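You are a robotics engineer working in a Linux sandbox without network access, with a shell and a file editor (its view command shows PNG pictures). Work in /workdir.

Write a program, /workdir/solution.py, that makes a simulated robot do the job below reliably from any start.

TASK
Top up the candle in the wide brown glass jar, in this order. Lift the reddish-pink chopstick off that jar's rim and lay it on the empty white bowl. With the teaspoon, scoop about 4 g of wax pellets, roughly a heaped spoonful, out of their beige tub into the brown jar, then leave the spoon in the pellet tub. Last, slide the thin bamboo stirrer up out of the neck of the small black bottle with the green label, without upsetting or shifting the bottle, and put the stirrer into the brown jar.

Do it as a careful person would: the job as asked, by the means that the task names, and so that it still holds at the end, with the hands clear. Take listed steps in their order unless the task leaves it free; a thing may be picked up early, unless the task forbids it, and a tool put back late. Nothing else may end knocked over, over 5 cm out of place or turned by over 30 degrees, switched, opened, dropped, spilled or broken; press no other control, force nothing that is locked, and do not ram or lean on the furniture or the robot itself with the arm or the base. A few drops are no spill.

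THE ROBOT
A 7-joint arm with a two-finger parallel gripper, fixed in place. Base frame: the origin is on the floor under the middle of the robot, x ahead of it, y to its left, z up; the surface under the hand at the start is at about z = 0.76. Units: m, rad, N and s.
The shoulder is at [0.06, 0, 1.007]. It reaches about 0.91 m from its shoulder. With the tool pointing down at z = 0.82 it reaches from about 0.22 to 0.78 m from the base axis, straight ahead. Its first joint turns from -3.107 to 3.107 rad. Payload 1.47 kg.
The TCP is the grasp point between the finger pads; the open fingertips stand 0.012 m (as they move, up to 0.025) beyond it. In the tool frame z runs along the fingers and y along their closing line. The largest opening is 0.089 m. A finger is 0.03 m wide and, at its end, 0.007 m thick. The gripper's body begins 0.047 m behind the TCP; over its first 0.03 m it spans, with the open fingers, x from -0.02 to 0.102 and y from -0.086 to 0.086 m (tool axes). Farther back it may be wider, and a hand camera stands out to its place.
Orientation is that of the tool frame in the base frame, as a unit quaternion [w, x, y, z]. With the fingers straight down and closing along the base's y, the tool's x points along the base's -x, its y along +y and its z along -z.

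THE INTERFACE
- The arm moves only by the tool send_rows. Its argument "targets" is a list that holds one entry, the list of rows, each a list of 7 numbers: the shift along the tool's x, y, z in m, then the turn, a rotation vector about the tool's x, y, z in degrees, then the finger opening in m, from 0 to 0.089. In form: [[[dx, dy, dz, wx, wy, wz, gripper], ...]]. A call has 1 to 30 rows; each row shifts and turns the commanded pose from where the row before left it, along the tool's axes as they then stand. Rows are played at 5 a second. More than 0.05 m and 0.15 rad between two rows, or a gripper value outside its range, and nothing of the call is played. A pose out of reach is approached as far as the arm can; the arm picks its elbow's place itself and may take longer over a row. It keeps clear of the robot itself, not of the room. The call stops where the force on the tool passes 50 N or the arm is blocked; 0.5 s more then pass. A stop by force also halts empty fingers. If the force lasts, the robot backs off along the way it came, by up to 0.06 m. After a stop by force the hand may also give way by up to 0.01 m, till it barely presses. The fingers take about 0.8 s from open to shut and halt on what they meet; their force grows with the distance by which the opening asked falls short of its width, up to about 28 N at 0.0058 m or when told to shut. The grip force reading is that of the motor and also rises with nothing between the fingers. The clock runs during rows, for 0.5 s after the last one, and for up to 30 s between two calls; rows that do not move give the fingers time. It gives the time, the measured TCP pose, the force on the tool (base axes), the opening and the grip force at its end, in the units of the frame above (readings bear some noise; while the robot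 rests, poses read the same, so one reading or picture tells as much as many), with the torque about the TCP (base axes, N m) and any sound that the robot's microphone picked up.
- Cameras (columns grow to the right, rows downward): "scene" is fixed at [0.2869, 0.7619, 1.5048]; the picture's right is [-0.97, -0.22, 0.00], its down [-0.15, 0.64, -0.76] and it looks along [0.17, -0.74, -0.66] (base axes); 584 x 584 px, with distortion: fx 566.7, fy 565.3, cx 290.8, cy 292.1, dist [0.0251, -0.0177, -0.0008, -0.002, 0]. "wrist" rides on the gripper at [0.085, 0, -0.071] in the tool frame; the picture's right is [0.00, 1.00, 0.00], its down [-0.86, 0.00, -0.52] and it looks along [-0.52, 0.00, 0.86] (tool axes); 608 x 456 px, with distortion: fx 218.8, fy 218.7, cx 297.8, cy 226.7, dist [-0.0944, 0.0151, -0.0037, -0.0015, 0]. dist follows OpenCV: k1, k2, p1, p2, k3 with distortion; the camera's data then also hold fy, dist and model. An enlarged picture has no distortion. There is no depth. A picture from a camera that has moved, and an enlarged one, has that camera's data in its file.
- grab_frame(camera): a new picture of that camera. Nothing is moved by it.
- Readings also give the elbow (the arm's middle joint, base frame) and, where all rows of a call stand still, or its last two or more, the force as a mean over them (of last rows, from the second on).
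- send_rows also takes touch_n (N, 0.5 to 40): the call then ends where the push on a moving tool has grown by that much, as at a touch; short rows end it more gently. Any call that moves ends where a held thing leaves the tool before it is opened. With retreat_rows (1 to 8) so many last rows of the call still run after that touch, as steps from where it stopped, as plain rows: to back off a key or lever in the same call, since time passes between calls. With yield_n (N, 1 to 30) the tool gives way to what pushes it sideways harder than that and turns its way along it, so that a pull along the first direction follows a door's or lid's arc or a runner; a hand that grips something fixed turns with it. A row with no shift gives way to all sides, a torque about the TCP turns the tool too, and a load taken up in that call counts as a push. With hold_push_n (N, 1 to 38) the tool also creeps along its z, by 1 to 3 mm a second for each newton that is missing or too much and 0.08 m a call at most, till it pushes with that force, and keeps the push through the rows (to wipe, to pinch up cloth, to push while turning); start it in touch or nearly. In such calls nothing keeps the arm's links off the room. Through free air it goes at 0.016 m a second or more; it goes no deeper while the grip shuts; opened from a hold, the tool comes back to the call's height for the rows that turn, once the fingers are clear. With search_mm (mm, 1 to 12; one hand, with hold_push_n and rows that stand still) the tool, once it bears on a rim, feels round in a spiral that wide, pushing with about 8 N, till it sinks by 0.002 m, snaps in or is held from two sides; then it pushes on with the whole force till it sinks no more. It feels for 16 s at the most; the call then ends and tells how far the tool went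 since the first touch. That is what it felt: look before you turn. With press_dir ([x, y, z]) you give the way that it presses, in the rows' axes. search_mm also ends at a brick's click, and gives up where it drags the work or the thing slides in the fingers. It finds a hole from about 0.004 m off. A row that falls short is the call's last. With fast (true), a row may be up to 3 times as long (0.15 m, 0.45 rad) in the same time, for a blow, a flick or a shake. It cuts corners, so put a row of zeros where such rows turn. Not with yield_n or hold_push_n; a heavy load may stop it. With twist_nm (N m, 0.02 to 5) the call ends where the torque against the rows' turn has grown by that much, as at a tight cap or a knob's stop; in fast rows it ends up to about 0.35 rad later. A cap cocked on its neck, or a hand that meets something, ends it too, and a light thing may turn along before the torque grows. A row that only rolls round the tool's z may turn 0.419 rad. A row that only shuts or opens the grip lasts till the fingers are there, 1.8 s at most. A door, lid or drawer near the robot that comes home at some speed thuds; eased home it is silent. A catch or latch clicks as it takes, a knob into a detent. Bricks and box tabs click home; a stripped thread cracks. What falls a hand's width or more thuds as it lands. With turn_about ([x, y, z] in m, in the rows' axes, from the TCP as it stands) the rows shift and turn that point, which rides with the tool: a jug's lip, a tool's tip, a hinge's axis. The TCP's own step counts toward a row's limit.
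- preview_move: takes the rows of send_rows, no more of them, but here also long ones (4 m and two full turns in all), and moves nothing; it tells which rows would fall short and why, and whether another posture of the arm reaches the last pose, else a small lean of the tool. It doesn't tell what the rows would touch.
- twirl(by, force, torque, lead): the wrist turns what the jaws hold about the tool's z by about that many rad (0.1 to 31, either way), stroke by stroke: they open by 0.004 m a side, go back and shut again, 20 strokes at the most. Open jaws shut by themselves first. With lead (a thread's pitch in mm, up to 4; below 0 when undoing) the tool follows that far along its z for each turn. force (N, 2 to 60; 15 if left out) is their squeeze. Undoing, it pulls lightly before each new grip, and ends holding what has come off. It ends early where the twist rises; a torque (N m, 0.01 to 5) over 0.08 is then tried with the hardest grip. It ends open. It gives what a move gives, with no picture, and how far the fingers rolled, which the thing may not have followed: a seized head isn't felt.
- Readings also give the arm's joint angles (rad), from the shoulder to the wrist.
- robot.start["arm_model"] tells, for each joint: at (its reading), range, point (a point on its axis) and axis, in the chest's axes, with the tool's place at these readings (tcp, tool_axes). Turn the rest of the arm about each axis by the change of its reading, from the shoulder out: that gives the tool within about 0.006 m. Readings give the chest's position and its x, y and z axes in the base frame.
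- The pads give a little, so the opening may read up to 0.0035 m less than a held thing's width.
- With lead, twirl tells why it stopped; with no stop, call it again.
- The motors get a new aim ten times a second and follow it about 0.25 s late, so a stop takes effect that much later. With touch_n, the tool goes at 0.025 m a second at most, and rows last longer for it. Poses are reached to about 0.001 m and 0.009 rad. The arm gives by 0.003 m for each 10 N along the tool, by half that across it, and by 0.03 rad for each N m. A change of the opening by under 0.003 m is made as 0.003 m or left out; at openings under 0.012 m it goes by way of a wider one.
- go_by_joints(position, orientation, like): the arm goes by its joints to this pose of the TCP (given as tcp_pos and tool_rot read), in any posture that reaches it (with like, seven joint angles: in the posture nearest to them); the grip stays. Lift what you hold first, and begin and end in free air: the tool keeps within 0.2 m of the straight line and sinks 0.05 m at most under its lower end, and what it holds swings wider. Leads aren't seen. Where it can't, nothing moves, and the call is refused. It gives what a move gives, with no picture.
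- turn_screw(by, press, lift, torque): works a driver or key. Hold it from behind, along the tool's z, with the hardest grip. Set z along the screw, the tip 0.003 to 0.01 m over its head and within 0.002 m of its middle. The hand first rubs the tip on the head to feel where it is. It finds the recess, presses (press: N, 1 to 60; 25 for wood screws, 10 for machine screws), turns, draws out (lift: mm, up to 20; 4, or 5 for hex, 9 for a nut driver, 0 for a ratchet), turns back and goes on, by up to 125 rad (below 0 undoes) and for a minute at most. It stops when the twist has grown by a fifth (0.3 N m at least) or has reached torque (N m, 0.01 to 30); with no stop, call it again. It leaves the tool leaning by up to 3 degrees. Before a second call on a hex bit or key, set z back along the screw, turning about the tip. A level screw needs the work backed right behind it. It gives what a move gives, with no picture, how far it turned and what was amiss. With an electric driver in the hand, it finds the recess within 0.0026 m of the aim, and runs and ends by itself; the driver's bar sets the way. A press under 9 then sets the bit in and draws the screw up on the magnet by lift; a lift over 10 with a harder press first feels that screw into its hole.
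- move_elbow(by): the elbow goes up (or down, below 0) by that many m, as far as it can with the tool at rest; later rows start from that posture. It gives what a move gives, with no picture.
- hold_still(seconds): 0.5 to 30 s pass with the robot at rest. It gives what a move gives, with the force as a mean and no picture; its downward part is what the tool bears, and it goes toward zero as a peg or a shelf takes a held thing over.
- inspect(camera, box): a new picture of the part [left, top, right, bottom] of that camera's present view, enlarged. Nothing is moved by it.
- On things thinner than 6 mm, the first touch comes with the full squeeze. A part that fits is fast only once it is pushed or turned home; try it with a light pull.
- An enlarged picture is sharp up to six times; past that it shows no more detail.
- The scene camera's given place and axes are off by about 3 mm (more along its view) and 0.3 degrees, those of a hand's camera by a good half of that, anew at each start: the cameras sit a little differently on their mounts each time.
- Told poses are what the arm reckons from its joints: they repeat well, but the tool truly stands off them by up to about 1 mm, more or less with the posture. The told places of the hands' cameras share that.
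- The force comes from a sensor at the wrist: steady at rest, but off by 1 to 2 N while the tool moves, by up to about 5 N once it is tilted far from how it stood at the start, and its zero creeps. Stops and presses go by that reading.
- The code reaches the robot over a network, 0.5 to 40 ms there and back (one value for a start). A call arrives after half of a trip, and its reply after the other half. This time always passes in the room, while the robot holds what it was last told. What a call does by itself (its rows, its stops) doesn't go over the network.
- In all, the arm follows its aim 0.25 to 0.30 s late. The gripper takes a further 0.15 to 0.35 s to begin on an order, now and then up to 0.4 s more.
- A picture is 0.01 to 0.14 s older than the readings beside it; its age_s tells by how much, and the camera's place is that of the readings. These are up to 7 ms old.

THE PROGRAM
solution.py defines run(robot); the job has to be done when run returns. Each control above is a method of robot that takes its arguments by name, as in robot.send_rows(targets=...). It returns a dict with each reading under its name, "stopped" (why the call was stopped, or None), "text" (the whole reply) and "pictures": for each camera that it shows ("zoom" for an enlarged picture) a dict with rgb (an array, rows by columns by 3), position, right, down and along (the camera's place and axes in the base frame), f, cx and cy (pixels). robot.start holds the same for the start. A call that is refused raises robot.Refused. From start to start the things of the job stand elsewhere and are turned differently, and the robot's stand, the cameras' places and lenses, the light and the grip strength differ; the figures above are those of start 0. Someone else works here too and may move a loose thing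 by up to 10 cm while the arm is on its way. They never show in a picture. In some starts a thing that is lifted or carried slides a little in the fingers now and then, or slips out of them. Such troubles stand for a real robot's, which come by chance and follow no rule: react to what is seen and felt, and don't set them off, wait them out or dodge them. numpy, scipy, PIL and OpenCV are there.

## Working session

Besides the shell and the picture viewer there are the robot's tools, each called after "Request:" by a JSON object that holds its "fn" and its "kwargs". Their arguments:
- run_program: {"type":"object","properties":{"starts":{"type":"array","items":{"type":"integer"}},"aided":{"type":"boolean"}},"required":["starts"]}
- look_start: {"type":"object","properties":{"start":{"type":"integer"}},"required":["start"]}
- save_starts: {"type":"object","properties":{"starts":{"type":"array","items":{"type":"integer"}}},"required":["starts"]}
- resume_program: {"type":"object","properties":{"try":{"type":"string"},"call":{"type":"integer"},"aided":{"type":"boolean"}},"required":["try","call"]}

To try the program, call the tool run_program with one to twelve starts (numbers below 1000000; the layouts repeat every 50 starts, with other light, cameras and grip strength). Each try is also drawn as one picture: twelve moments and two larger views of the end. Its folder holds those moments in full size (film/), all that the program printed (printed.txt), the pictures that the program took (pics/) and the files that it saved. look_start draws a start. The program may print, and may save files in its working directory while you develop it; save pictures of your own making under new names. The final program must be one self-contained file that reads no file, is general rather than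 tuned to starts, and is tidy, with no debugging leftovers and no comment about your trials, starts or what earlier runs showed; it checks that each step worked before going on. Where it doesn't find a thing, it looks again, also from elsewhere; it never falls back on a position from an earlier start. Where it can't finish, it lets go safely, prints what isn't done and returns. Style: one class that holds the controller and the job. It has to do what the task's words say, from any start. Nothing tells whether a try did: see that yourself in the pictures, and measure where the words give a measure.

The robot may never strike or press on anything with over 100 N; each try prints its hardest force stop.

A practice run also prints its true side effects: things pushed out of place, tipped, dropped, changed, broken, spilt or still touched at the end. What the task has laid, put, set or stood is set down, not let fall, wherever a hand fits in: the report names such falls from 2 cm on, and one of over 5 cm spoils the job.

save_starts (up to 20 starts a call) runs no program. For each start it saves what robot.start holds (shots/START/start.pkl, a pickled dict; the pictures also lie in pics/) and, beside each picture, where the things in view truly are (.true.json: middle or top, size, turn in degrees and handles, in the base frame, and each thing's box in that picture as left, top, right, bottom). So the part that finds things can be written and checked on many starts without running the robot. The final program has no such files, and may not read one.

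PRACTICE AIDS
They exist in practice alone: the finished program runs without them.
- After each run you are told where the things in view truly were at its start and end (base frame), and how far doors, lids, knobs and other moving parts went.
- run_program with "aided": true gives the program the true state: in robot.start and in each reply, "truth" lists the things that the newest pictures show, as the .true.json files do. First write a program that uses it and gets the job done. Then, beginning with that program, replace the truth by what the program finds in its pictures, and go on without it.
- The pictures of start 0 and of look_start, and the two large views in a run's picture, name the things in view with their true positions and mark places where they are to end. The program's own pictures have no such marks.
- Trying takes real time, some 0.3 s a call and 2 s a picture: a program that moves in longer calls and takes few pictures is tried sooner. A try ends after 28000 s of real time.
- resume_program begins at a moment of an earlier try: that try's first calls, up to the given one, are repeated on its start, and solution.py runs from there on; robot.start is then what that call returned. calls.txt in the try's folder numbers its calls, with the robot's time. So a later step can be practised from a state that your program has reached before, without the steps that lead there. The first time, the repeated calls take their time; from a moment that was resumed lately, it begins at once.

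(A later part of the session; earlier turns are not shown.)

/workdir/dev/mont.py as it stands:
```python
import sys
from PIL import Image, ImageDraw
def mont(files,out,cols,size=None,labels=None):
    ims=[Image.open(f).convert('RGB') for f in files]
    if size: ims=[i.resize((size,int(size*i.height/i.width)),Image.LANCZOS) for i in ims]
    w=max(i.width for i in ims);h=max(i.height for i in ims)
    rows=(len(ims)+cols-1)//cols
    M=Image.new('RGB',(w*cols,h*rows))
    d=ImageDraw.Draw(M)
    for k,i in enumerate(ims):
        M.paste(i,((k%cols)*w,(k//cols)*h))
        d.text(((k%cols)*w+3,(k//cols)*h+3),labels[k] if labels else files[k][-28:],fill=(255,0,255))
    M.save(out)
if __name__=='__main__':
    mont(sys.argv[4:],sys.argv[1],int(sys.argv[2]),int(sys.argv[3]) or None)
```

Request:
{"fn": "run_program", "kwargs": {"starts": [3028,3036,3032,3006,3020,3021,3003,3046,3030,3039,3033,3048]}}

```text
start 3028: the program ran to its end; ended at 149 s after 109 calls; force stops 0; side effects: none; picture: runs/028_start3028/film.png
truly, at the start (base frame, m): rosewood chopstick middle [0.602, -0.334, 0.843], turned 77.0 degrees; weighing bowl middle [0.583, -0.518, 0.788], turned -77.0 degrees; teaspoon middle [0.246, -0.101, 0.767], turned -111.0 degrees; wax pellet tub middle [0.386, -0.117, 0.804], turned -53.0 degrees; amber candle jar middle [0.609, -0.357, 0.817], turned -90.0 degrees; bamboo stirrer middle [0.762, -0.136, 0.838], turned 78.0 degrees; oil bottle middle [0.763, -0.13, 0.79], turned -102.0 degrees; lighter key middle [0.525, 0.212, 0.78], slid to -0.0 (shut 0.0, open 0.004); candle lighter middle [0.525, 0.187, 0.769], turned -90.0 degrees
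truly, at the end (base frame, m): rosewood chopstick middle [0.573, -0.519, 0.82], turned 180.0 degrees; weighing bowl middle [0.583, -0.518, 0.788], turned -77.0 degrees; teaspoon middle [0.299, -0.125, 0.767], turned -110.0 degrees; wax pellet tub middle [0.386, -0.117, 0.804], turned -53.0 degrees; amber candle jar middle [0.609, -0.357, 0.817], turned -90.0 degrees; bamboo stirrer middle [0.762, -0.136, 0.838], turned 78.0 degrees; oil bottle middle [0.763, -0.13, 0.79], turned -102.0 degrees; rose petal middle [0.529, -0.246, 0.763], turned 8.0 degrees
truly, parts that move: lighter key slides from 0 (shut) to 4 (open) mm: -0 at the start, -0 to -0 on the way, -0 at the end
Trying to spoon the pellets into the jar: the spoon slipped out of the fingers.
Trying to spoon the pellets into the jar: the spoon was moved.
Trying to spoon the pellets into the jar: the spoon can't be reached.
Trying to spoon the pellets into the jar: the spoon can't be reached.
Trying to spoon the pellets into the jar: the spoon can't be reached.
Not done: spoon the pellets into the jar; leave the spoon in the tub; put the stirrer into the jar.

start 3036: the program ran to its end; ended at 233 s after 142 calls; force stops 0; side effects: none; picture: runs/028_start3036/film.png
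truly, at the start (base frame, m): rosewood chopstick middle [0.602, -0.284, 0.843], turned 77.0 degrees; weighing bowl middle [0.527, -0.492, 0.788], turned 115.0 degrees; teaspoon middle [0.484, 0.047, 0.767], turned -164.0 degrees; wax pellet tub middle [0.261, -0.111, 0.804], turned 177.0 degrees; amber candle jar middle [0.609, -0.307, 0.817], turned -90.0 degrees; bamboo stirrer middle [0.762, -0.086, 0.838], turned 78.0 degrees; oil bottle middle [0.763, -0.08, 0.79], turned -102.0 degrees
truly, at the end (base frame, m): rosewood chopstick middle [0.516, -0.488, 0.82], turned 165.0 degrees; weighing bowl middle [0.527, -0.492, 0.788], turned 115.0 degrees; teaspoon middle [0.243, -0.103, 0.839], turned -29.0 degrees; wax pellet tub middle [0.261, -0.111, 0.804], turned 177.0 degrees; amber candle jar middle [0.609, -0.307, 0.817], turned -90.0 degrees; bamboo stirrer middle [0.617, -0.305, 0.811], turned -99.0 degrees; oil bottle middle [0.763, -0.078, 0.79], turned -101.0 degrees; rose petal middle [0.562, -0.201, 0.763], turned 11.0 degrees; rose petal middle [0.529, -0.196, 0.763], turned 8.0 degrees; rose petal middle [0.571, -0.195, 0.763], turned -80.0 degrees; rose petal middle [0.587, -0.202, 0.763], turned -57.0 degrees; rose petal middle [0.621, -0.243, 0.762], turned 7.0 degrees; rose petal middle [0.544, -0.182, 0.763], turned 6.0 degrees; rose bud middle [0.651, -0.226, 0.765], turned -79.0 degrees; rose bud middle [0.66, -0.238, 0.765], turned -78.0 degrees; rose bud middle [0.656, -0.215, 0.766], turned 105.0 degrees
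truly, parts that move: lighter key slides from 0 (shut) to 4 (open) mm: -0 at the start, -0 to -0 on the way, -0 at the end
The job is done.

start 3032: the program ran to its end; ended at 301 s after 202 calls; force stops 0; side effects: none; picture: runs/028_start3032/film.png
truly, at the start (base frame, m): rosewood chopstick middle [0.602, -0.284, 0.843], turned 77.0 degrees; weighing bowl middle [0.589, -0.47, 0.788], turned 158.0 degrees; teaspoon middle [0.313, -0.073, 0.767], turned -155.0 degrees; wax pellet tub middle [0.395, -0.254, 0.804], turned -173.0 degrees; amber candle jar middle [0.609, -0.307, 0.817], turned -90.0 degrees; bamboo stirrer middle [0.762, -0.086, 0.838], turned 78.0 degrees; oil bottle middle [0.763, -0.08, 0.79], turned -102.0 degrees; rose petal middle [0.529, -0.196, 0.763], turned 8.0 degrees; rose petal middle [0.544, -0.182, 0.763], turned 6.0 degrees; rose petal middle [0.562, -0.201, 0.763], turned 11.0 degrees; rose petal middle [0.571, -0.195, 0.763], turned -80.0 degrees; rose petal middle [0.587, -0.202, 0.763], turned -57.0 degrees; rose petal middle [0.621, -0.243, 0.762], turned 7.0 degrees; rose bud middle [0.651, -0.226, 0.765], turned -79.0 degrees; rose bud middle [0.656, -0.215, 0.766], turned 105.0 degrees; rose bud middle [0.66, -0.238, 0.765], turned -78.0 degrees
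truly, at the end (base frame, m): rosewood chopstick middle [0.575, -0.471, 0.82], turned 180.0 degrees; weighing bowl middle [0.589, -0.47, 0.788], turned 158.0 degrees; teaspoon middle [0.376, -0.244, 0.839], turned -27.0 degrees; wax pellet tub middle [0.395, -0.255, 0.804], turned -173.0 degrees; amber candle jar middle [0.609, -0.307, 0.817], turned -90.0 degrees; bamboo stirrer middle [0.622, -0.309, 0.812], turned 103.0 degrees; oil bottle middle [0.763, -0.079, 0.79], turned -102.0 degrees; rose petal middle [0.562, -0.201, 0.763], turned 11.0 degrees; rose petal middle [0.529, -0.196, 0.763], turned 8.0 degrees; rose petal middle [0.571, -0.195, 0.763], turned -80.0 degrees; rose petal middle [0.587, -0.202, 0.763], turned -57.0 degrees; rose petal middle [0.621, -0.243, 0.762], turned 7.0 degrees; rose petal middle [0.544, -0.182, 0.763], turned 6.0 degrees; rose bud middle [0.651, -0.226, 0.765], turned -79.0 degrees; rose bud middle [0.66, -0.238, 0.765], turned -78.0 degrees; rose bud middle [0.656, -0.215, 0.766], turned 105.0 degrees
Trying to spoon the pellets into the jar: the spoon was moved.
Trying to spoon the pellets into the jar: the spoon slipped out of the fingers.
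The job is done.

start 3006: the program ran to its end; ended at 256 s after 171 calls; force stops 0; side effects: none; picture: runs/028_start3006/film.png
truly, at the start (base frame, m): rosewood chopstick middle [0.602, -0.234, 0.843], turned 78.0 degrees; weighing bowl middle [0.544, -0.45, 0.788], turned 144.0 degrees; teaspoon middle [0.257, -0.18, 0.767], turned -97.0 degrees; wax pellet tub middle [0.346, -0.366, 0.804], turned -129.0 degrees; amber candle jar middle [0.609, -0.257, 0.817], turned -90.0 degrees; bamboo stirrer middle [0.762, -0.035, 0.838], turned 78.0 degrees; oil bottle middle [0.763, -0.029, 0.79], turned -102.0 degrees
truly, at the end (base frame, m): rosewood chopstick middle [0.528, -0.453, 0.82], turned -180.0 degrees; weighing bowl middle [0.544, -0.45, 0.788], turned 144.0 degrees; teaspoon middle [0.328, -0.358, 0.84], turned -23.0 degrees; wax pellet tub middle [0.346, -0.367, 0.804], turned -129.0 degrees; amber candle jar middle [0.609, -0.257, 0.817], turned -90.0 degrees; bamboo stirrer middle [0.619, -0.256, 0.811], turned 123.0 degrees; oil bottle middle [0.763, -0.03, 0.79], turned -102.0 degrees; rose petal middle [0.562, -0.151, 0.763], turned 11.0 degrees; rose petal middle [0.529, -0.146, 0.763], turned 8.0 degrees; rose petal middle [0.571, -0.145, 0.763], turned -80.0 degrees; rose petal middle [0.587, -0.152, 0.763], turned -57.0 degrees; rose petal middle [0.544, -0.132, 0.763], turned 6.0 degrees; rose bud middle [0.651, -0.175, 0.765], turned -79.0 degrees; rose bud middle [0.66, -0.188, 0.765], turned -78.0 degrees; rose bud middle [0.656, -0.164, 0.766], turned 105.0 degrees; dark chopstick middle [0.791, -0.212, 0.851], turned 45.0 degrees
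Trying to spoon the pellets into the jar: the spoon was moved.
The job is done.

start 3020: the program ran to its end; ended at 370 s after 240 calls; force stops 0; side effects: none; picture: runs/028_start3020/film.png
truly, at the start (base frame, m): rosewood chopstick middle [0.473, -0.45, 0.843], turned 33.0 degrees; weighing bowl middle [0.422, -0.689, 0.788], turned -92.0 degrees; teaspoon middle [0.504, 0.019, 0.767], turned -127.0 degrees; wax pellet tub middle [0.178, -0.337, 0.804], turned -79.0 degrees; amber candle jar middle [0.461, -0.471, 0.817], turned -135.0 degrees; bamboo stirrer middle [0.726, -0.422, 0.838], turned 33.0 degrees; oil bottle middle [0.731, -0.419, 0.79], turned -147.0 degrees
truly, at the end (base frame, m): rosewood chopstick middle [0.411, -0.678, 0.82], turned 135.0 degrees; weighing bowl middle [0.422, -0.688, 0.788], turned -92.0 degrees; teaspoon middle [0.246, -0.568, 0.768], turned -71.0 degrees; wax pellet tub middle [0.178, -0.337, 0.804], turned -79.0 degrees; amber candle jar middle [0.461, -0.471, 0.817], turned -135.0 degrees; bamboo stirrer middle [0.726, -0.422, 0.838], turned 33.0 degrees; oil bottle middle [0.731, -0.419, 0.79], turned -147.0 degrees; dark chopstick middle [0.622, -0.568, 0.851], turned 0.0 degrees; rose petal middle [0.515, -0.434, 0.762], turned -38.0 degrees; rose bud middle [0.546, -0.458, 0.765], turned -123.0 degrees; rose bud middle [0.549, -0.443, 0.765], turned -124.0 degrees; rose bud middle [0.559, -0.468, 0.767], turned -160.0 degrees; rose petal middle [0.503, -0.362, 0.763], turned -34.0 degrees; rose bud middle [0.567, -0.481, 0.767], turned 173.0 degrees; rose petal middle [0.483, -0.336, 0.763], turned -37.0 degrees; rose petal middle [0.52, -0.381, 0.763], turned -102.0 degrees
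truly, parts that move: lighter key slides from 0 (shut) to 4 (open) mm: -0 at the start, -0 to -0 on the way, -0 at the end; kitchen scale tare button slides from 0 (shut) to 2 (open) mm: -0 at the start, -0 to -0 on the way, -0 at the end
Trying to spoon the pellets into the jar: the spoon slipped out of the fingers.
Trying to spoon the pellets into the jar: the spoon slipped out of the fingers.
Trying to spoon the pellets into the jar: too few pellets show in the jar.
Trying to spoon the pellets into the jar: too few pellets show in the jar.
Trying to spoon the pellets into the jar: too few pellets show in the jar.
Not done: spoon the pellets into the jar; leave the spoon in the tub; put the stirrer into the jar.

start 3021: the program ran to its end; ended at 272 s after 193 calls; force stops 0; side effects: none; picture: runs/028_start3021/film.png
truly, at the start (base frame, m): rosewood chopstick middle [0.652, -0.184, 0.843], turned 77.0 degrees; weighing bowl middle [0.709, -0.389, 0.788], turned -57.0 degrees; teaspoon middle [0.41, 0.164, 0.767], turned -53.0 degrees; wax pellet tub middle [0.351, -0.246, 0.804], turned -117.0 degrees; amber candle jar middle [0.659, -0.207, 0.817], turned -90.0 degrees; bamboo stirrer middle [0.812, 0.014, 0.838], turned 78.0 degrees; oil bottle middle [0.813, 0.02, 0.79], turned -102.0 degrees; lighter key middle [0.575, 0.362, 0.78], slid to -0.0 (shut 0.0, open 0.004); candle lighter middle [0.575, 0.337, 0.769], turned -90.0 degrees; wicked jar middle [0.69, 0.34, 0.816], turned -90.0 degrees; rose candle middle [0.755, 0.168, 0.801], turned -82.0 degrees; kitchen scale tare button middle [0.644, 0.46, 0.779], slid to -0.0 (shut 0.0, open 0.002)
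truly, at the end (base frame, m): rosewood chopstick middle [0.696, -0.392, 0.82], turned -165.0 degrees; weighing bowl middle [0.709, -0.389, 0.788], turned -57.0 degrees; teaspoon middle [0.343, -0.049, 0.767], turned 73.0 degrees; wax pellet tub middle [0.351, -0.246, 0.804], turned -117.0 degrees; amber candle jar middle [0.659, -0.207, 0.817], turned -90.0 degrees; bamboo stirrer middle [0.812, 0.014, 0.838], turned 78.0 degrees; oil bottle middle [0.813, 0.02, 0.79], turned -102.0 degrees; rose petal middle [0.579, -0.096, 0.763], turned 8.0 degrees; rose petal middle [0.594, -0.083, 0.763], turned 6.0 degrees; rose petal middle [0.612, -0.101, 0.763], turned 11.0 degrees; rose petal middle [0.614, -0.109, 0.763], turned -119.0 degrees; rose petal middle [0.621, -0.096, 0.763], turned -80.0 degrees; rose petal middle [0.637, -0.102, 0.763], turned -57.0 degrees; rose petal middle [0.674, -0.009, 0.763], turned -102.0 degrees; rose petal middle [0.671, -0.143, 0.762], turned 7.0 degrees; star anise middle [0.694, 0.009, 0.765], turned -102.0 degrees
truly, parts that move: lighter key slides from 0 (shut) to 4 (open) mm: -0 at the start, -0 to -0 on the way, -0 at the end; kitchen scale tare button slides from 0 (shut) to 2 (open) mm: -0 at the start, -0 to -0 on the way, -0 at the end
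Trying to spoon the pellets into the jar: the spoon slipped out of the fingers.
Trying to spoon the pellets into the jar: the spoon was moved.
Trying to spoon the pellets into the jar: the spoon slipped out of the fingers.
Trying to spoon the pellets into the jar: the spoon slipped out of the fingers.
Trying to spoon the pellets into the jar: the spoon slipped out of the fingers.
Not done: spoon the pellets into the jar; leave the spoon in the tub; put the stirrer into the jar.

start 3003: the program ran to its end; ended at 208 s after 136 calls; force stops 0; side effects: none; picture: runs/028_start3003/film.png
truly, at the start (base frame, m): rosewood chopstick middle [0.602, -0.234, 0.843], turned 77.0 degrees; weighing bowl middle [0.471, -0.427, 0.788], turned 142.0 degrees; teaspoon middle [0.377, -0.222, 0.767], turned 94.0 degrees; wax pellet tub middle [0.299, -0.039, 0.804], turned 161.0 degrees; amber candle jar middle [0.609, -0.257, 0.817], turned -90.0 degrees; bamboo stirrer middle [0.762, -0.036, 0.838], turned 78.0 degrees; oil bottle middle [0.763, -0.03, 0.79], turned -102.0 degrees
truly, at the end (base frame, m): rosewood chopstick middle [0.461, -0.427, 0.82], turned 165.0 degrees; weighing bowl middle [0.471, -0.427, 0.788], turned 142.0 degrees; teaspoon middle [0.28, -0.028, 0.839], turned -23.0 degrees; wax pellet tub middle [0.3, -0.038, 0.804], turned 161.0 degrees; amber candle jar middle [0.609, -0.257, 0.817], turned -90.0 degrees; bamboo stirrer middle [0.616, -0.266, 0.812], turned -164.0 degrees; oil bottle middle [0.763, -0.028, 0.79], turned -102.0 degrees; rose petal middle [0.562, -0.151, 0.763], turned 11.0 degrees; rose petal middle [0.529, -0.146, 0.763], turned 8.0 degrees; rose petal middle [0.571, -0.145, 0.763],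 turned -80.0 degrees; rose petal middle [0.587, -0.152, 0.763], turned -57.0 degrees; rose petal middle [0.621, -0.193, 0.762], turned 7.0 degrees; rose petal middle [0.544, -0.132, 0.763], turned 6.0 degrees; rose bud middle [0.651, -0.176, 0.765], turned -79.0 degrees; rose bud middle [0.66, -0.188, 0.765], turned -78.0 degrees; rose bud middle [0.656, -0.165, 0.766], turned 105.0 degrees
truly, parts that move: lighter key slides from 0 (shut) to 4 (open) mm: -0 at the start, -0 to -0 on the way, -0 at the end
The job is done.

start 3046: the program ran to its end; ended at 208 s after 133 calls; force stops 0; side effects: none; picture: runs/028_start3046/film.png
truly, at the start (base frame, m): rosewood chopstick middle [0.602, -0.284, 0.843], turned 77.0 degrees; weighing bowl middle [0.686, -0.475, 0.788], turned 117.0 degrees; teaspoon middle [0.307, -0.172, 0.767], turned 20.0 degrees; wax pellet tub middle [0.284, -0.464, 0.804], turned 23.0 degrees; amber candle jar middle [0.609, -0.307, 0.817], turned -90.0 degrees; bamboo stirrer middle [0.762, -0.086, 0.838], turned 78.0 degrees; oil bottle middle [0.763, -0.08, 0.79], turned -102.0 degrees; rose petal middle [0.529, -0.196, 0.763], turned 8.0 degrees; rose petal middle [0.562, -0.201, 0.763], turned 11.0 degrees; rose petal middle [0.571, -0.195, 0.763], turned -80.0 degrees
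truly, at the end (base frame, m): rosewood chopstick middle [0.677, -0.479, 0.82], turned -165.0 degrees; weighing bowl middle [0.686, -0.475, 0.788], turned 117.0 degrees; teaspoon middle [0.266, -0.455, 0.839], turned -28.0 degrees; wax pellet tub middle [0.284, -0.464, 0.804], turned 23.0 degrees; amber candle jar middle [0.609, -0.307, 0.817], turned -90.0 degrees; bamboo stirrer middle [0.624, -0.307, 0.812], turned -108.0 degrees; oil bottle middle [0.763, -0.08, 0.79], turned -102.0 degrees; rose petal middle [0.562, -0.201, 0.763], turned 11.0 degrees; rose petal middle [0.529, -0.196, 0.763], turned 8.0 degrees; rose petal middle [0.571, -0.195, 0.763], turned -80.0 degrees; rose petal middle [0.587, -0.202, 0.763], turned -57.0 degrees; rose petal middle [0.544, -0.182, 0.763], turned 6.0 degrees; rose bud middle [0.651, -0.226, 0.765], turned -79.0 degrees; rose bud middle [0.66, -0.238, 0.765], turned -78.0 degrees; rose bud middle [0.656, -0.215, 0.766], turned 105.0 degrees; dark chopstick middle [0.791, -0.262, 0.851], turned 45.0 degrees
truly, parts that move: right table drawer slides from 0 (shut) to 320 (open) mm: 0 at the start, 0 to 0 on the way, 0 at the end
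The job is done.

start 3030: the program ran to its end; ended at 217 s after 133 calls; force stops 0; side effects: none; picture: runs/028_start3030/film.png
truly, at the start (base frame, m): rosewood chopstick middle [0.602, -0.284, 0.843], turned 77.0 degrees; weighing bowl middle [0.539, -0.464, 0.788], turned -102.0 degrees; teaspoon middle [0.362, -0.162, 0.767], turned -121.0 degrees; wax pellet tub middle [0.304, -0.358, 0.804], turned 134.0 degrees; amber candle jar middle [0.609, -0.307, 0.817], turned -90.0 degrees; bamboo stirrer middle [0.762, -0.086, 0.838], turned 78.0 degrees; oil bottle middle [0.763, -0.08, 0.79], turned -102.0 degrees; lighter key middle [0.525, 0.262, 0.78], slid to -0.0 (shut 0.0, open 0.004); candle lighter middle [0.525, 0.237, 0.769], turned -90.0 degrees; wicked jar middle [0.64, 0.24, 0.816], turned -90.0 degrees; rose candle middle [0.705, 0.068, 0.801], turned -82.0 degrees; star anise middle [0.658, -0.068, 0.767], turned -73.0 degrees; star anise middle [0.644, -0.091, 0.765], turned -102.0 degrees; rose petal middle [0.624, -0.109, 0.763], turned -102.0 degrees; star anise middle [0.657, -0.082, 0.765], turned -106.0 degrees
truly, at the end (base frame, m): rosewood chopstick middle [0.518, -0.46, 0.82], turned 165.0 degrees; weighing bowl middle [0.539, -0.464, 0.788], turned -102.0 degrees; teaspoon middle [0.287, -0.349, 0.84], turned -26.0 degrees; wax pellet tub middle [0.304, -0.358, 0.804], turned 134.0 degrees; amber candle jar middle [0.609, -0.307, 0.817], turned -90.0 degrees; bamboo stirrer middle [0.616, -0.316, 0.812], turned -165.0 degrees; oil bottle middle [0.763, -0.08, 0.79], turned -102.0 degrees; rose petal middle [0.562, -0.201, 0.763], turned 11.0 degrees; rose petal middle [0.529, -0.196, 0.763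], turned 8.0 degrees; rose petal middle [0.571, -0.195, 0.763], turned -80.0 degrees; rose petal middle [0.587, -0.202, 0.763], turned -57.0 degrees; rose bud middle [0.651, -0.226, 0.765], turned -79.0 degrees; rose bud middle [0.66, -0.238, 0.765], turned -78.0 degrees; rose bud middle [0.656, -0.215, 0.766], turned 105.0 degrees; dark chopstick middle [0.791, -0.262, 0.851], turned 45.0 degrees; rose bud middle [0.676, -0.235, 0.767], turned -115.0 degrees
truly, parts that move: lighter key slides from 0 (shut) to 4 (open) mm: -0 at the start, -0 to -0 on the way, -0 at the end
The job is done.

start 3039: the program ran to its end; ended at 229 s after 167 calls; force stops 0; side effects: none; picture: runs/028_start3039/film.png
truly, at the start (base frame, m): rosewood chopstick middle [0.234, 0.652, 0.843], turned 168.0 degrees; weighing bowl middle [0.408, 0.707, 0.788], turned 4.0 degrees; teaspoon middle [0.057, 0.405, 0.767], turned -130.0 degrees; wax pellet tub middle [0.306, 0.33, 0.804], turned 8.0 degrees; amber candle jar middle [0.257, 0.659, 0.817], turned 0.0 degrees; bamboo stirrer middle [0.035, 0.812, 0.838], turned 168.0 degrees; oil bottle middle [0.029, 0.813, 0.79], turned -12.0 degrees; rose petal middle [0.146, 0.579, 0.763], turned 98.0 degrees; rose petal middle [0.132, 0.594, 0.763], turned 96.0 degrees; rose petal middle [0.151, 0.612, 0.763], turned 101.0 degrees; rose petal middle [0.145, 0.621, 0.763], turned 10.0 degrees; rose petal middle [0.059, 0.674, 0.763], turned -12.0 degrees; rose petal middle [0.152, 0.637, 0.763], turned 33.0 degrees
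truly, at the end (base frame, m): rosewood chopstick middle [0.411, 0.694, 0.82], turned -74.0 degrees; weighing bowl middle [0.408, 0.707, 0.788], turned 4.0 degrees; teaspoon middle [0.301, 0.31, 0.838], turned 74.0 degrees; wax pellet tub middle [0.307, 0.33, 0.804], turned 8.0 degrees; amber candle jar middle [0.257, 0.659, 0.817], turned 0.0 degrees; bamboo stirrer middle [0.263, 0.666, 0.811], turned 165.0 degrees; oil bottle middle [0.029, 0.813, 0.79], turned -12.0 degrees; rose petal middle [0.151, 0.612, 0.763], turned 101.0 degrees; rose petal middle [0.146, 0.579, 0.763], turned 98.0 degrees; rose petal middle [0.192, 0.671, 0.762], turned 97.0 degrees; rose petal middle [0.145, 0.621, 0.763], turned 10.0 degrees; rose petal middle [0.152, 0.637, 0.763], turned 33.0 degrees; rose petal middle [0.132, 0.594, 0.763], turned 96.0 degrees; rose bud middle [0.175, 0.701, 0.765], turned 11.0 degrees; rose bud middle [0.188, 0.71, 0.765], turned 12.0 degrees; rose bud middle [0.164, 0.706, 0.766], turned -165.0 degrees
The job is done.

start 3033: the program ran to its end; ended at 339 s after 333 calls; force stops 0; side effects: spoon on the floor; spoon was dropped, not set down; picture: runs/028_start3033/film.png
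truly, at the start (base frame, m): rosewood chopstick middle [0.234, 0.652, 0.843], turned 168.0 degrees; weighing bowl middle [0.431, 0.747, 0.788], turned 112.0 degrees; teaspoon middle [0.043, 0.336, 0.767], turned -157.0 degrees; wax pellet tub middle [0.427, 0.338, 0.804], turned 12.0 degrees; amber candle jar middle [0.257, 0.659, 0.817], turned 0.0 degrees; bamboo stirrer middle [0.035, 0.812, 0.838], turned 168.0 degrees; oil bottle middle [0.029, 0.813, 0.79], turned -12.0 degrees
truly, at the end (base frame, m): rosewood chopstick middle [0.437, 0.735, 0.82], turned -60.0 degrees; weighing bowl middle [0.431, 0.747, 0.788], turned 112.0 degrees; wax pellet tub middle [0.427, 0.338, 0.804], turned 12.0 degrees; amber candle jar middle [0.257, 0.659, 0.817], turned 0.0 degrees; bamboo stirrer middle [0.035, 0.812, 0.838], turned 168.0 degrees; oil bottle middle [0.029, 0.813, 0.79], turned -12.0 degrees
truly, parts that move: lighter key slides from 0 (shut) to 4 (open) mm: -0 at the start, -0 to -0 on the way, -0 at the end; kitchen scale tare button slides from 0 (shut) to 2 (open) mm: -0 at the start, -0 to -0 on the way, -0 at the end
Trying to spoon the pellets into the jar: the spoon slipped out of the fingers.
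Trying to spoon the pellets into the jar: the spoon can't be found.
Trying to spoon the pellets into the jar: the spoon can't be found.
Trying to spoon the pellets into the jar: the spoon can't be found.
Trying to spoon the pellets into the jar: the spoon can't be found.
Not done: spoon the pellets into the jar; leave the spoon in the tub; put the stirrer into the jar.

start 3048: the program ran to its end; ended at 215 s after 138 calls; force stops 0; side effects: none; picture: runs/028_start3048/film.png
truly, at the start (base frame, m): rosewood chopstick middle [0.652, -0.334, 0.843], turned 77.0 degrees; weighing bowl middle [0.545, -0.526, 0.788], turned -49.0 degrees; teaspoon middle [0.484, 0.021, 0.767], turned 52.0 degrees; wax pellet tub middle [0.36, -0.233, 0.804], turned 133.0 degrees; amber candle jar middle [0.659, -0.357, 0.817], turned -90.0 degrees; bamboo stirrer middle [0.812, -0.136, 0.838], turned 78.0 degrees; oil bottle middle [0.813, -0.13, 0.79], turned -102.0 degrees
truly, at the end (base frame, m): rosewood chopstick middle [0.534, -0.523, 0.82], turned 165.0 degrees; weighing bowl middle [0.545, -0.526, 0.788], turned -49.0 degrees; teaspoon middle [0.344, -0.217, 0.839], turned -43.0 degrees; wax pellet tub middle [0.36, -0.233, 0.804], turned 133.0 degrees; amber candle jar middle [0.659, -0.357, 0.817], turned -90.0 degrees; bamboo stirrer middle [0.653, -0.364, 0.812], turned -14.0 degrees; oil bottle middle [0.813, -0.129, 0.79], turned -102.0 degrees; rose petal middle [0.612, -0.251, 0.763], turned 11.0 degrees; rose petal middle [0.579, -0.246, 0.763], turned 8.0 degrees; rose petal middle [0.621, -0.246, 0.763], turned -80.0 degrees; rose petal middle [0.637, -0.252, 0.763], turned -57.0 degrees; rose petal middle [0.594,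 -0.233, 0.763], turned 6.0 degrees; rose bud middle [0.701, -0.276, 0.765], turned -79.0 degrees; rose bud middle [0.71, -0.288, 0.765], turned -78.0 degrees; rose bud middle [0.706, -0.265, 0.766], turned 105.0 degrees; dark chopstick middle [0.841, -0.312, 0.851], turned 45.0 degrees
truly, parts that move: lighter key slides from 0 (shut) to 4 (open) mm: -0 at the start, -0 to -0 on the way, -0 at the end; kitchen scale tare button slides from 0 (shut) to 2 (open) mm: -0 at the start, -0 to -0 on the way, -0 at the end
The job is done.
```

```bash
cd /workdir; for s in 3028 3020 3021 3033 3032; do echo == $s; awk '$1>=40 && $1<=130 {printf "%s:%s:%s ", $1,$2,substr($4,1,4)}' runs/028_start$s/calls.txt | cut -c1-1300; echo; done; ls runs/028_start3033/pics | head -70 | tr '\n' ' '; cat runs/028_start3033/pics/$(ls runs/028_start3033/pics | grep json | sed -n 20p)
```

```text
== 3028
40:55.3:grab 41:58.0:go_b 42:58.0:grab 43:60.2:go_b 44:60.2:grab 45:62.8:go_b 46:62.8:grab 47:65.2:send 48:67.6:go_b 49:67.6:prev 50:69.2:send 51:69.2:grab 52:72.2:send 53:72.2:grab 54:73.4:send 55:75.2:send 56:76.0:send 57:77.3:send 58:78.4:send 59:79.8:send 60:81.1:send 61:82.6:send 62:83.9:send 63:86.9:go_b 64:86.9:grab 65:89.3:go_b 66:89.3:grab 67:90.8:go_b 68:90.9:grab 69:93.5:send 70:95.6:go_b 71:95.6:prev 72:97.2:send 73:97.2:grab 74:100.2:send 75:100.2:grab 76:101.8:send 77:103.5:send 78:105.1:send 79:108.0:go_b 80:108.0:grab 81:110.2:go_b 82:110.2:grab 83:111.7:go_b 84:111.7:grab 85:115.2:go_b 86:118.3:go_b 87:120.8:go_b 88:120.8:grab 89:123.4:send 90:125.0:send 91:126.5:send 92:128.6:go_b 93:131.1:go_b 94:131.8:go_b 95:131.8:grab 96:134.0:go_b 97:134.0:grab 98:135.4:go_b 99:135.4:grab 100:138.0:send 101:139.5:send 102:141.1:send 103:143.4:go_b 104:143.4:grab 105:145.6:go_b 106:145.6:grab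 107:147.0:go_b 108:147.0:grab 109:149.3:send 

== 3020
40:56.6:grab 41:57.7:go_b 42:57.7:grab 43:60.6:go_b 44:60.6:grab 45:63.3:go_b 46:63.3:grab 47:65.6:go_b 48:65.6:grab 49:68.6:go_b 50:71.7:go_b 51:73.5:go_b 52:73.5:grab 53:76.0:send 54:79.3:go_b 55:79.3:prev 56:80.8:send 57:80.8:grab 58:83.8:send 59:83.8:grab 60:85.0:send 61:86.9:send 62:87.6:send 63:89.1:send 64:90.3:send 65:91.9:send 66:93.4:send 67:95.2:send 68:96.1:send 69:99.4:go_b 70:99.4:grab 71:101.7:go_b 72:101.7:grab 73:103.7:go_b 74:106.8:go_b 75:108.7:go_b 76:108.7:grab 77:111.4:send 78:114.9:go_b 79:114.9:prev 80:116.4:send 81:116.4:grab 82:119.4:send 83:119.4:grab 84:122.0:send 85:124.1:send 86:125.6:send 87:127.4:send 88:128.2:go_b 89:128.2:prev 90:129.7:send 91:129.7:grab 92:132.7:send 93:132.7:grab 94:133.7:send 95:135.6:send 96:136.3:send 97:137.9:send 98:139.0:send 99:140.7:send 100:140.7:grab 101:142.1:send 102:144.2:go_b 103:146.5:send 104:148.0:send 105:150.6:go_b 106:150.7:grab 107:152.9:go_b 108:152.9:grab 109:155.0:go_b 110:157.9:go_b 111:159.7:go_b 112:159.7:grab 113:162.2:send 114:164.5:go_b 115:164.6:prev 116:166.1:send 117:166.1:grab 118:169.1:send 119:169.1:grab 120:171.3:send 121:173.4:send 122:175.0:send 123:176.7:send 124:177.6:go_b 125:177.6:prev 126:179.1:send 127:179.1:grab 128:182.1:send 129:182.1:grab 130:183.2:send 

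== 3021
40:57.8:go_b 41:57.9:grab 42:60.7:go_b 43:60.7:grab 44:63.4:go_b 45:63.4:grab 46:65.6:go_b 47:65.6:grab 48:68.4:go_b 49:71.1:go_b 50:73.0:go_b 51:73.0:grab 52:75.4:send 53:78.0:go_b 54:78.0:prev 55:79.5:send 56:79.5:grab 57:82.6:send 58:82.6:grab 59:84.0:send 60:85.9:send 61:86.6:send 62:88.2:send 63:89.3:send 64:91.1:send 65:92.4:send 66:94.0:send 67:95.0:send 68:97.5:go_b 69:97.5:grab 70:99.7:go_b 71:99.8:grab 72:101.8:go_b 73:105.4:go_b 74:108.1:go_b 75:108.1:grab 76:110.7:send 77:113.3:go_b 78:113.3:prev 79:114.9:send 80:114.9:grab 81:117.9:send 82:118.0:grab 83:119.5:send 84:121.3:send 85:122.8:send 86:125.5:go_b 87:125.5:grab 88:127.8:go_b 89:127.8:grab 90:129.6:go_b 91:132.6:go_b 92:134.5:go_b 93:134.5:grab 94:137.4:go_b 95:137.4:grab 96:140.1:send 97:143.6:go_b 98:143.6:prev 99:145.2:send 100:145.2:grab 101:148.2:send 102:148.2:grab 103:151.0:send 104:153.1:send 105:154.7:send 106:156.4:send 107:157.3:go_b 108:157.3:prev 109:159.0:send 110:159.0:grab 111:162.0:send 112:162.1:grab 113:163.2:send 114:165.2:send 115:165.9:send 116:167.5:send 117:168.6:send 118:170.4:send 119:170.4:grab 120:171.8:send 121:174.2:go_b 122:175.6:send 123:177.2:send 124:179.2:go_b 125:179.2:grab 126:181.1:go_b 127:183.2:go_b 128:184.9:go_b 129:184.9:grab 130:186.8:go_b 

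== 3033
40:55.3:grab 41:58.4:go_b 42:58.4:grab 43:59.5:go_b 44:59.5:grab 45:62.5:go_b 46:62.5:grab 47:63.1:grab 48:66.5:go_b 49:66.5:grab 50:69.2:go_b 51:69.2:grab 52:72.3:go_b 53:72.3:grab 54:74.3:go_b 55:74.3:grab 56:77.3:go_b 57:77.3:grab 58:79.8:send 59:82.8:go_b 60:82.8:prev 61:84.5:send 62:84.5:grab 63:87.5:send 64:87.5:grab 65:88.7:send 66:90.5:send 67:91.2:send 68:92.8:send 69:93.9:send 70:95.7:send 71:95.7:grab 72:96.9:send 73:99.0:go_b 74:101.2:send 75:102.7:send 76:104.7:go_b 77:104.7:grab 78:106.7:go_b 79:106.7:grab 80:108.3:go_b 81:108.3:grab 82:111.8:go_b 83:111.8:grab 84:114.7:go_b 85:114.7:grab 86:118.9:go_b 87:118.9:grab 88:122.1:go_b 89:122.9:go_b 90:123.7:go_b 91:124.5:go_b 92:125.3:go_b 93:126.0:go_b 94:133.7:go_b 95:134.5:go_b 96:135.3:go_b 97:136.1:go_b 98:136.9:go_b 99:137.6:go_b 100:138.5:go_b 101:139.3:go_b 102:140.1:go_b 103:140.8:go_b 104:141.7:go_b 105:142.5:go_b 106:147.4:go_b 107:147.4:grab 108:151.4:go_b 109:151.4:grab 110:152.6:grab 111:155.3:go_b 112:155.3:grab 113:157.7:go_b 114:157.7:grab 115:158.8:grab 116:162.5:go_b 117:162.5:grab 118:165.6:go_b 119:165.6:grab 120:169.0:go_b 121:169.0:grab 122:172.6:go_b 123:172.6:grab 124:175.8:go_b 125:176.5:go_b 126:179.9:go_b 127:179.9:grab 128:182.8:go_b 129:182.9:grab 130:185.7:go_b 

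== 3032
40:57.4:go_b 41:57.5:grab 42:60.2:go_b 43:60.2:grab 44:62.3:go_b 45:62.3:grab 46:65.2:go_b 47:66.8:go_b 48:68.3:go_b 49:68.3:grab 50:69.3:grab 51:72.6:go_b 52:72.6:grab 53:75.3:send 54:78.2:go_b 55:78.2:prev 56:79.8:send 57:79.8:grab 58:82.8:send 59:82.8:grab 60:83.8:send 61:85.5:send 62:87.1:send 63:90.6:go_b 64:90.6:grab 65:92.7:go_b 66:92.7:grab 67:94.5:go_b 68:97.1:go_b 69:99.5:go_b 70:99.5:grab 71:102.3:go_b 72:102.3:grab 73:104.7:send 74:109.0:go_b 75:109.0:prev 76:110.7:send 77:110.7:grab 78:113.7:send 79:113.7:grab 80:116.0:send 81:118.2:send 82:119.7:send 83:121.5:send 84:122.3:go_b 85:122.3:prev 86:123.9:send 87:123.9:grab 88:126.9:send 89:126.9:grab 90:127.9:send 91:129.6:send 92:130.3:send 93:131.9:send 94:133.0:send 95:134.8:send 96:134.8:grab 97:136.2:send 98:137.6:go_b 99:139.4:send 100:140.9:send 101:144.2:go_b 102:144.2:grab 103:146.4:go_b 104:146.4:grab 105:148.2:go_b 106:150.5:go_b 107:152.2:go_b 108:152.2:grab 109:154.5:send 110:155.9:go_b 111:155.9:prev 112:157.5:send 113:157.5:grab 114:160.5:send 115:160.5:grab 116:163.0:send 117:165.1:send 118:166.7:send 119:168.4:send 120:169.9:go_b 121:169.9:prev 122:171.4:send 123:171.4:grab 124:174.4:send 125:174.4:grab 126:175.6:send 127:177.6:send 128:178.3:send 129:179.9:send 130:181.0:send 

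000_scene.json 000_scene.png 000_wrist.json 000_wrist.png 002_wrist.json 002_wrist.png 004_wrist.json 004_wrist.png 007_wrist.json 007_wrist.png 009_wrist.json 009_wrist.png 011_wrist.json 011_wrist.png 014_wrist.json 014_wrist.png 020_wrist.json 020_wrist.png 022_wrist.json 022_wrist.png 032_wrist.json 032_wrist.png 034_wrist.json 034_wrist.png 044_wrist.json 044_wrist.png 046_wrist.json 046_wrist.png 049_wrist.json 049_wrist.png 051_wrist.json 051_wrist.png 053_wrist.json 053_wrist.png 056_wrist.json 056_wrist.png 057_scene.json 057_scene.png 059_wrist.json 059_wrist.png 062_wrist.json 062_wrist.png 064_wrist.json 064_wrist.png 067_wrist.json 067_wrist.png 069_wrist.json 069_wrist.png 075_wrist.json 075_wrist.png 078_wrist.json 078_wrist.png 086_wrist.json 086_wrist.png 094_wrist.json 094_wrist.png 096_wrist.json 096_wrist.png 098_wrist.json 098_wrist.png 101_wrist.json 101_wrist.png 111_wrist.json 111_wrist.png 114_wrist.json 114_wrist.png 175_wrist.json 175_wrist.png 178_wrist.json 178_wrist.png {"position": [0.4354, 0.6818, 1.1357], "right": [0.8758, -0.4827, -0.002], "down": [-0.4711, -0.8558, 0.2138], "along": [-0.105, -0.1863, -0.9769], "f": 218.8, "cx": 297.8, "cy": 226.7, "fy": 218.7, "dist": [-0.0944, 0.0151, -0.0037, -0.0015, 0], "model": "radial", "age_s": 0.048}
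```

View /workdir/runs/028_start3033/film.png

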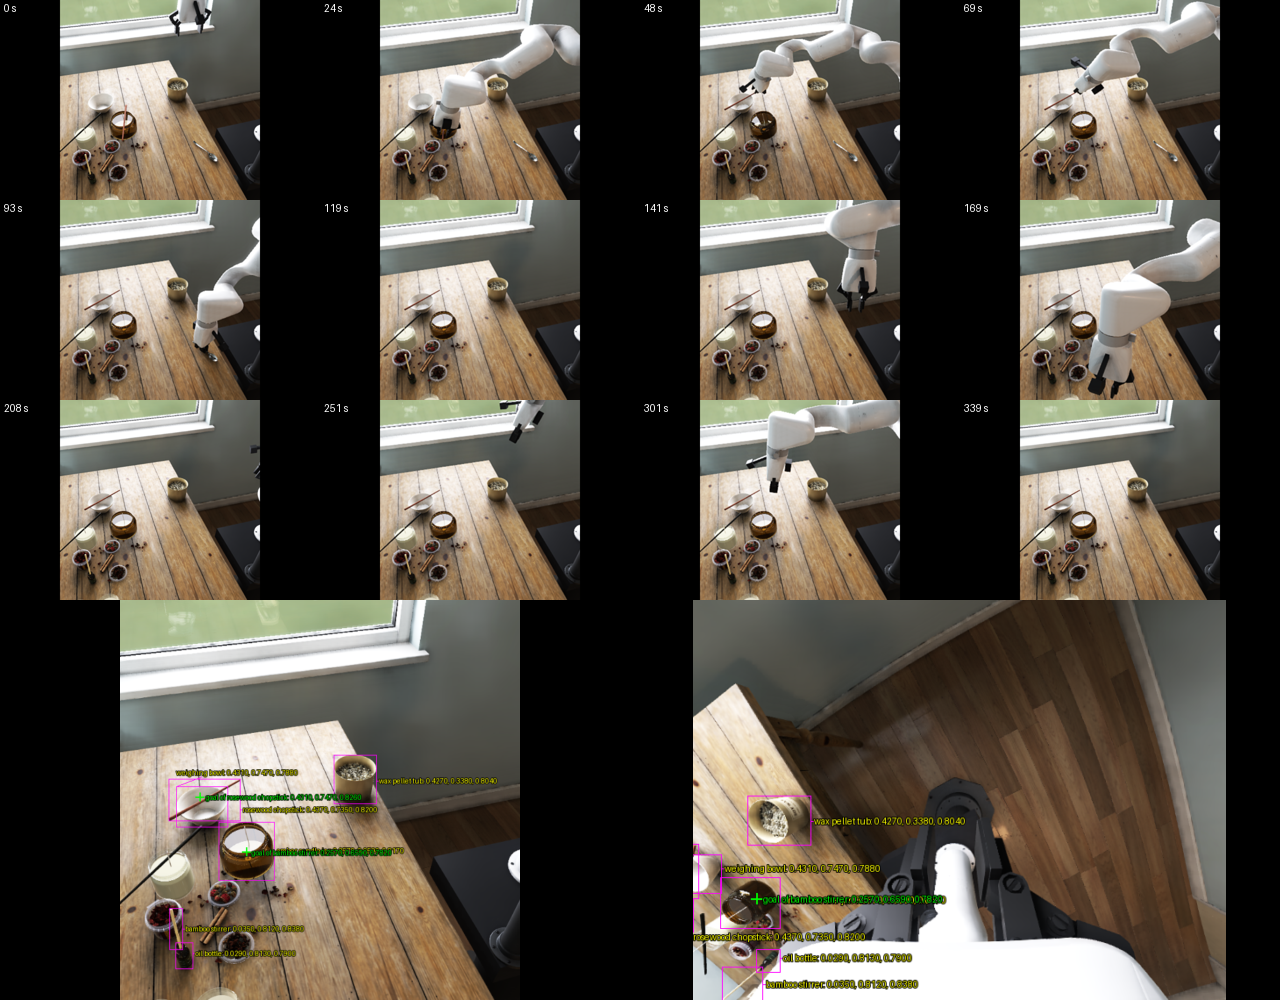

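```bash
cd /workdir/dev; cat > seq.py <<'E'
# usage: seq.py run call,call,... [run calls ...]  -> crops of the wrist pictures taken at these calls
import sys,glob,cv2,numpy as np
from mont import mont
def pics(run):
    d=f'/workdir/runs/{run}'; calls=[int(l.split()[0]) for l in open(d+'/calls.txt') if 'grab_frame' in l or 'inspect' in l]
    files=[f for f in sorted(glob.glob(d+'/pics/*.png')) if '/000_' not in f]
    assert len(calls)==len(files),(len(calls),len(files)); return dict(zip(calls,files))
if __name__=='__main__':
    F=[];L=[]; box=eval(sys.argv[1])
    for run,cs in zip(sys.argv[2::2],sys.argv[3::2]):
        P=pics(run)
        for c in map(int,cs.split(',')):
            im=cv2.imread(P[c])[box[1]:box[3],box[0]:box[2]]; o=f'/tmp/s{len(F)}.png'; cv2.imwrite(o,im); F.append(o); L.append(f'{run[-4:]} {c}')
    mont(F,'/workdir/dev/m1.png',box[4],box[5],L)
E
python3 seq.py "(228,130,368,330,6,260)" 028_start3033 64,71 028_start3020 59,93,100 028_start3021 58,112,119 028_start3032 89,96,126 028_start3028 53; for s in 3036 3003 3046 3030 3039 3048; do grep -n "preview" ../runs/028_start$s/calls.txt | head -4 | tr '\n' ' '; echo; done
```

```text
15:15 19.9 s preview_move 24:24 30.1 s preview_move 59:59 88.0 s preview_move 73:73 104.8 s preview_move 
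19:19 27.3 s preview_move 28:28 37.2 s preview_move 53:53 74.8 s preview_move 67:67 91.7 s preview_move 
15:15 20.7 s preview_move 25:25 32.2 s preview_move 52:52 75.1 s preview_move 66:66 92.2 s preview_move 
17:17 26.2 s preview_move 26:26 36.2 s preview_move 55:55 79.7 s preview_move 69:69 98.3 s preview_move 
15:15 19.8 s preview_move 24:24 30.0 s preview_move 56:56 79.3 s preview_move 66:66 92.8 s preview_move 
17:17 23.2 s preview_move 26:26 33.2 s preview_move 53:53 72.9 s preview_move 67:67 90.5 s preview_move Traceback (most recent call last):
  File "/workdir/dev/seq.py", line 13, in <module>
    im=cv2.imread(P[c])[box[1]:box[3],box[0]:box[2]]; o=f'/tmp/s{len(F)}.png'; cv2.imwrite(o,im); F.append(o); L.append(f'{run[-4:]} {c}')
                  ~^^^
KeyError: 126
```

View /workdir/dev/m1.png

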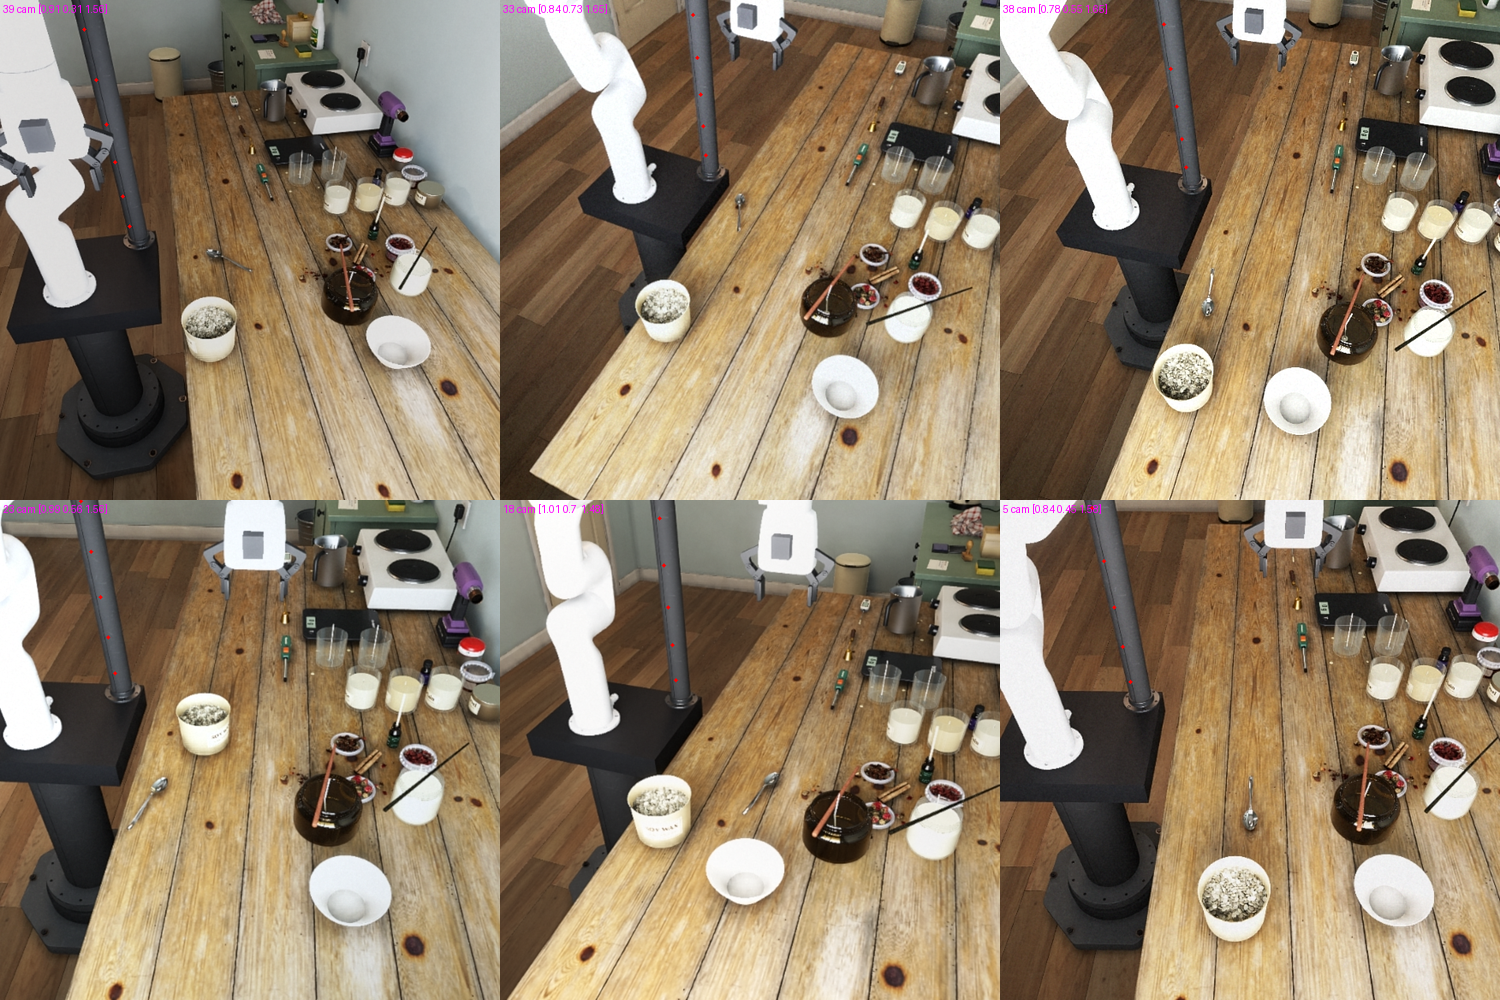

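```bash
cd /workdir/dev; for s in 3036 3003 3046 3032; do awk '$1>=52 && $1<=68 || $1>=128 && $1<=134 {printf "%s:%s ", $1,substr($4,1,4)}' ../runs/028_start$s/calls.txt; echo; done; python3 seq.py "(228,130,368,330,6,260)" 028_start3033 64,71 028_start3020 59,93,100 028_start3021 58,112,119 028_start3032 89,96,125,132 028_start3036 63,70 028_start3003 57,64 028_start3046 56,63
```

```text
52:grab 53:go_b 54:go_b 55:go_b 56:grab 57:send 58:go_b 59:prev 60:send 61:grab 62:send 63:grab 64:send 65:send 66:send 67:send 68:send 128:send 129:prev 130:send 131:grab 132:send 133:send 134:send 
52:go_b 53:prev 54:send 55:grab 56:send 57:grab 58:send 59:send 60:send 61:send 62:send 63:send 64:grab 65:send 66:go_b 67:prev 68:send 128:send 129:hold 130:send 131:send 132:go_b 133:grab 134:go_b 
52:prev 53:send 54:grab 55:send 56:grab 57:send 58:send 59:send 60:send 61:send 62:send 63:grab 64:send 65:go_b 66:prev 67:send 68:grab 128:send 129:send 130:go_b 131:grab 132:go_b 133:grab 
52:grab 53:send 54:go_b 55:prev 56:send 57:grab 58:send 59:grab 60:send 61:send 62:send 63:go_b 64:grab 65:go_b 66:grab 67:go_b 68:go_b 128:send 129:send 130:send 131:send 132:grab 133:send 134:go_b 
```

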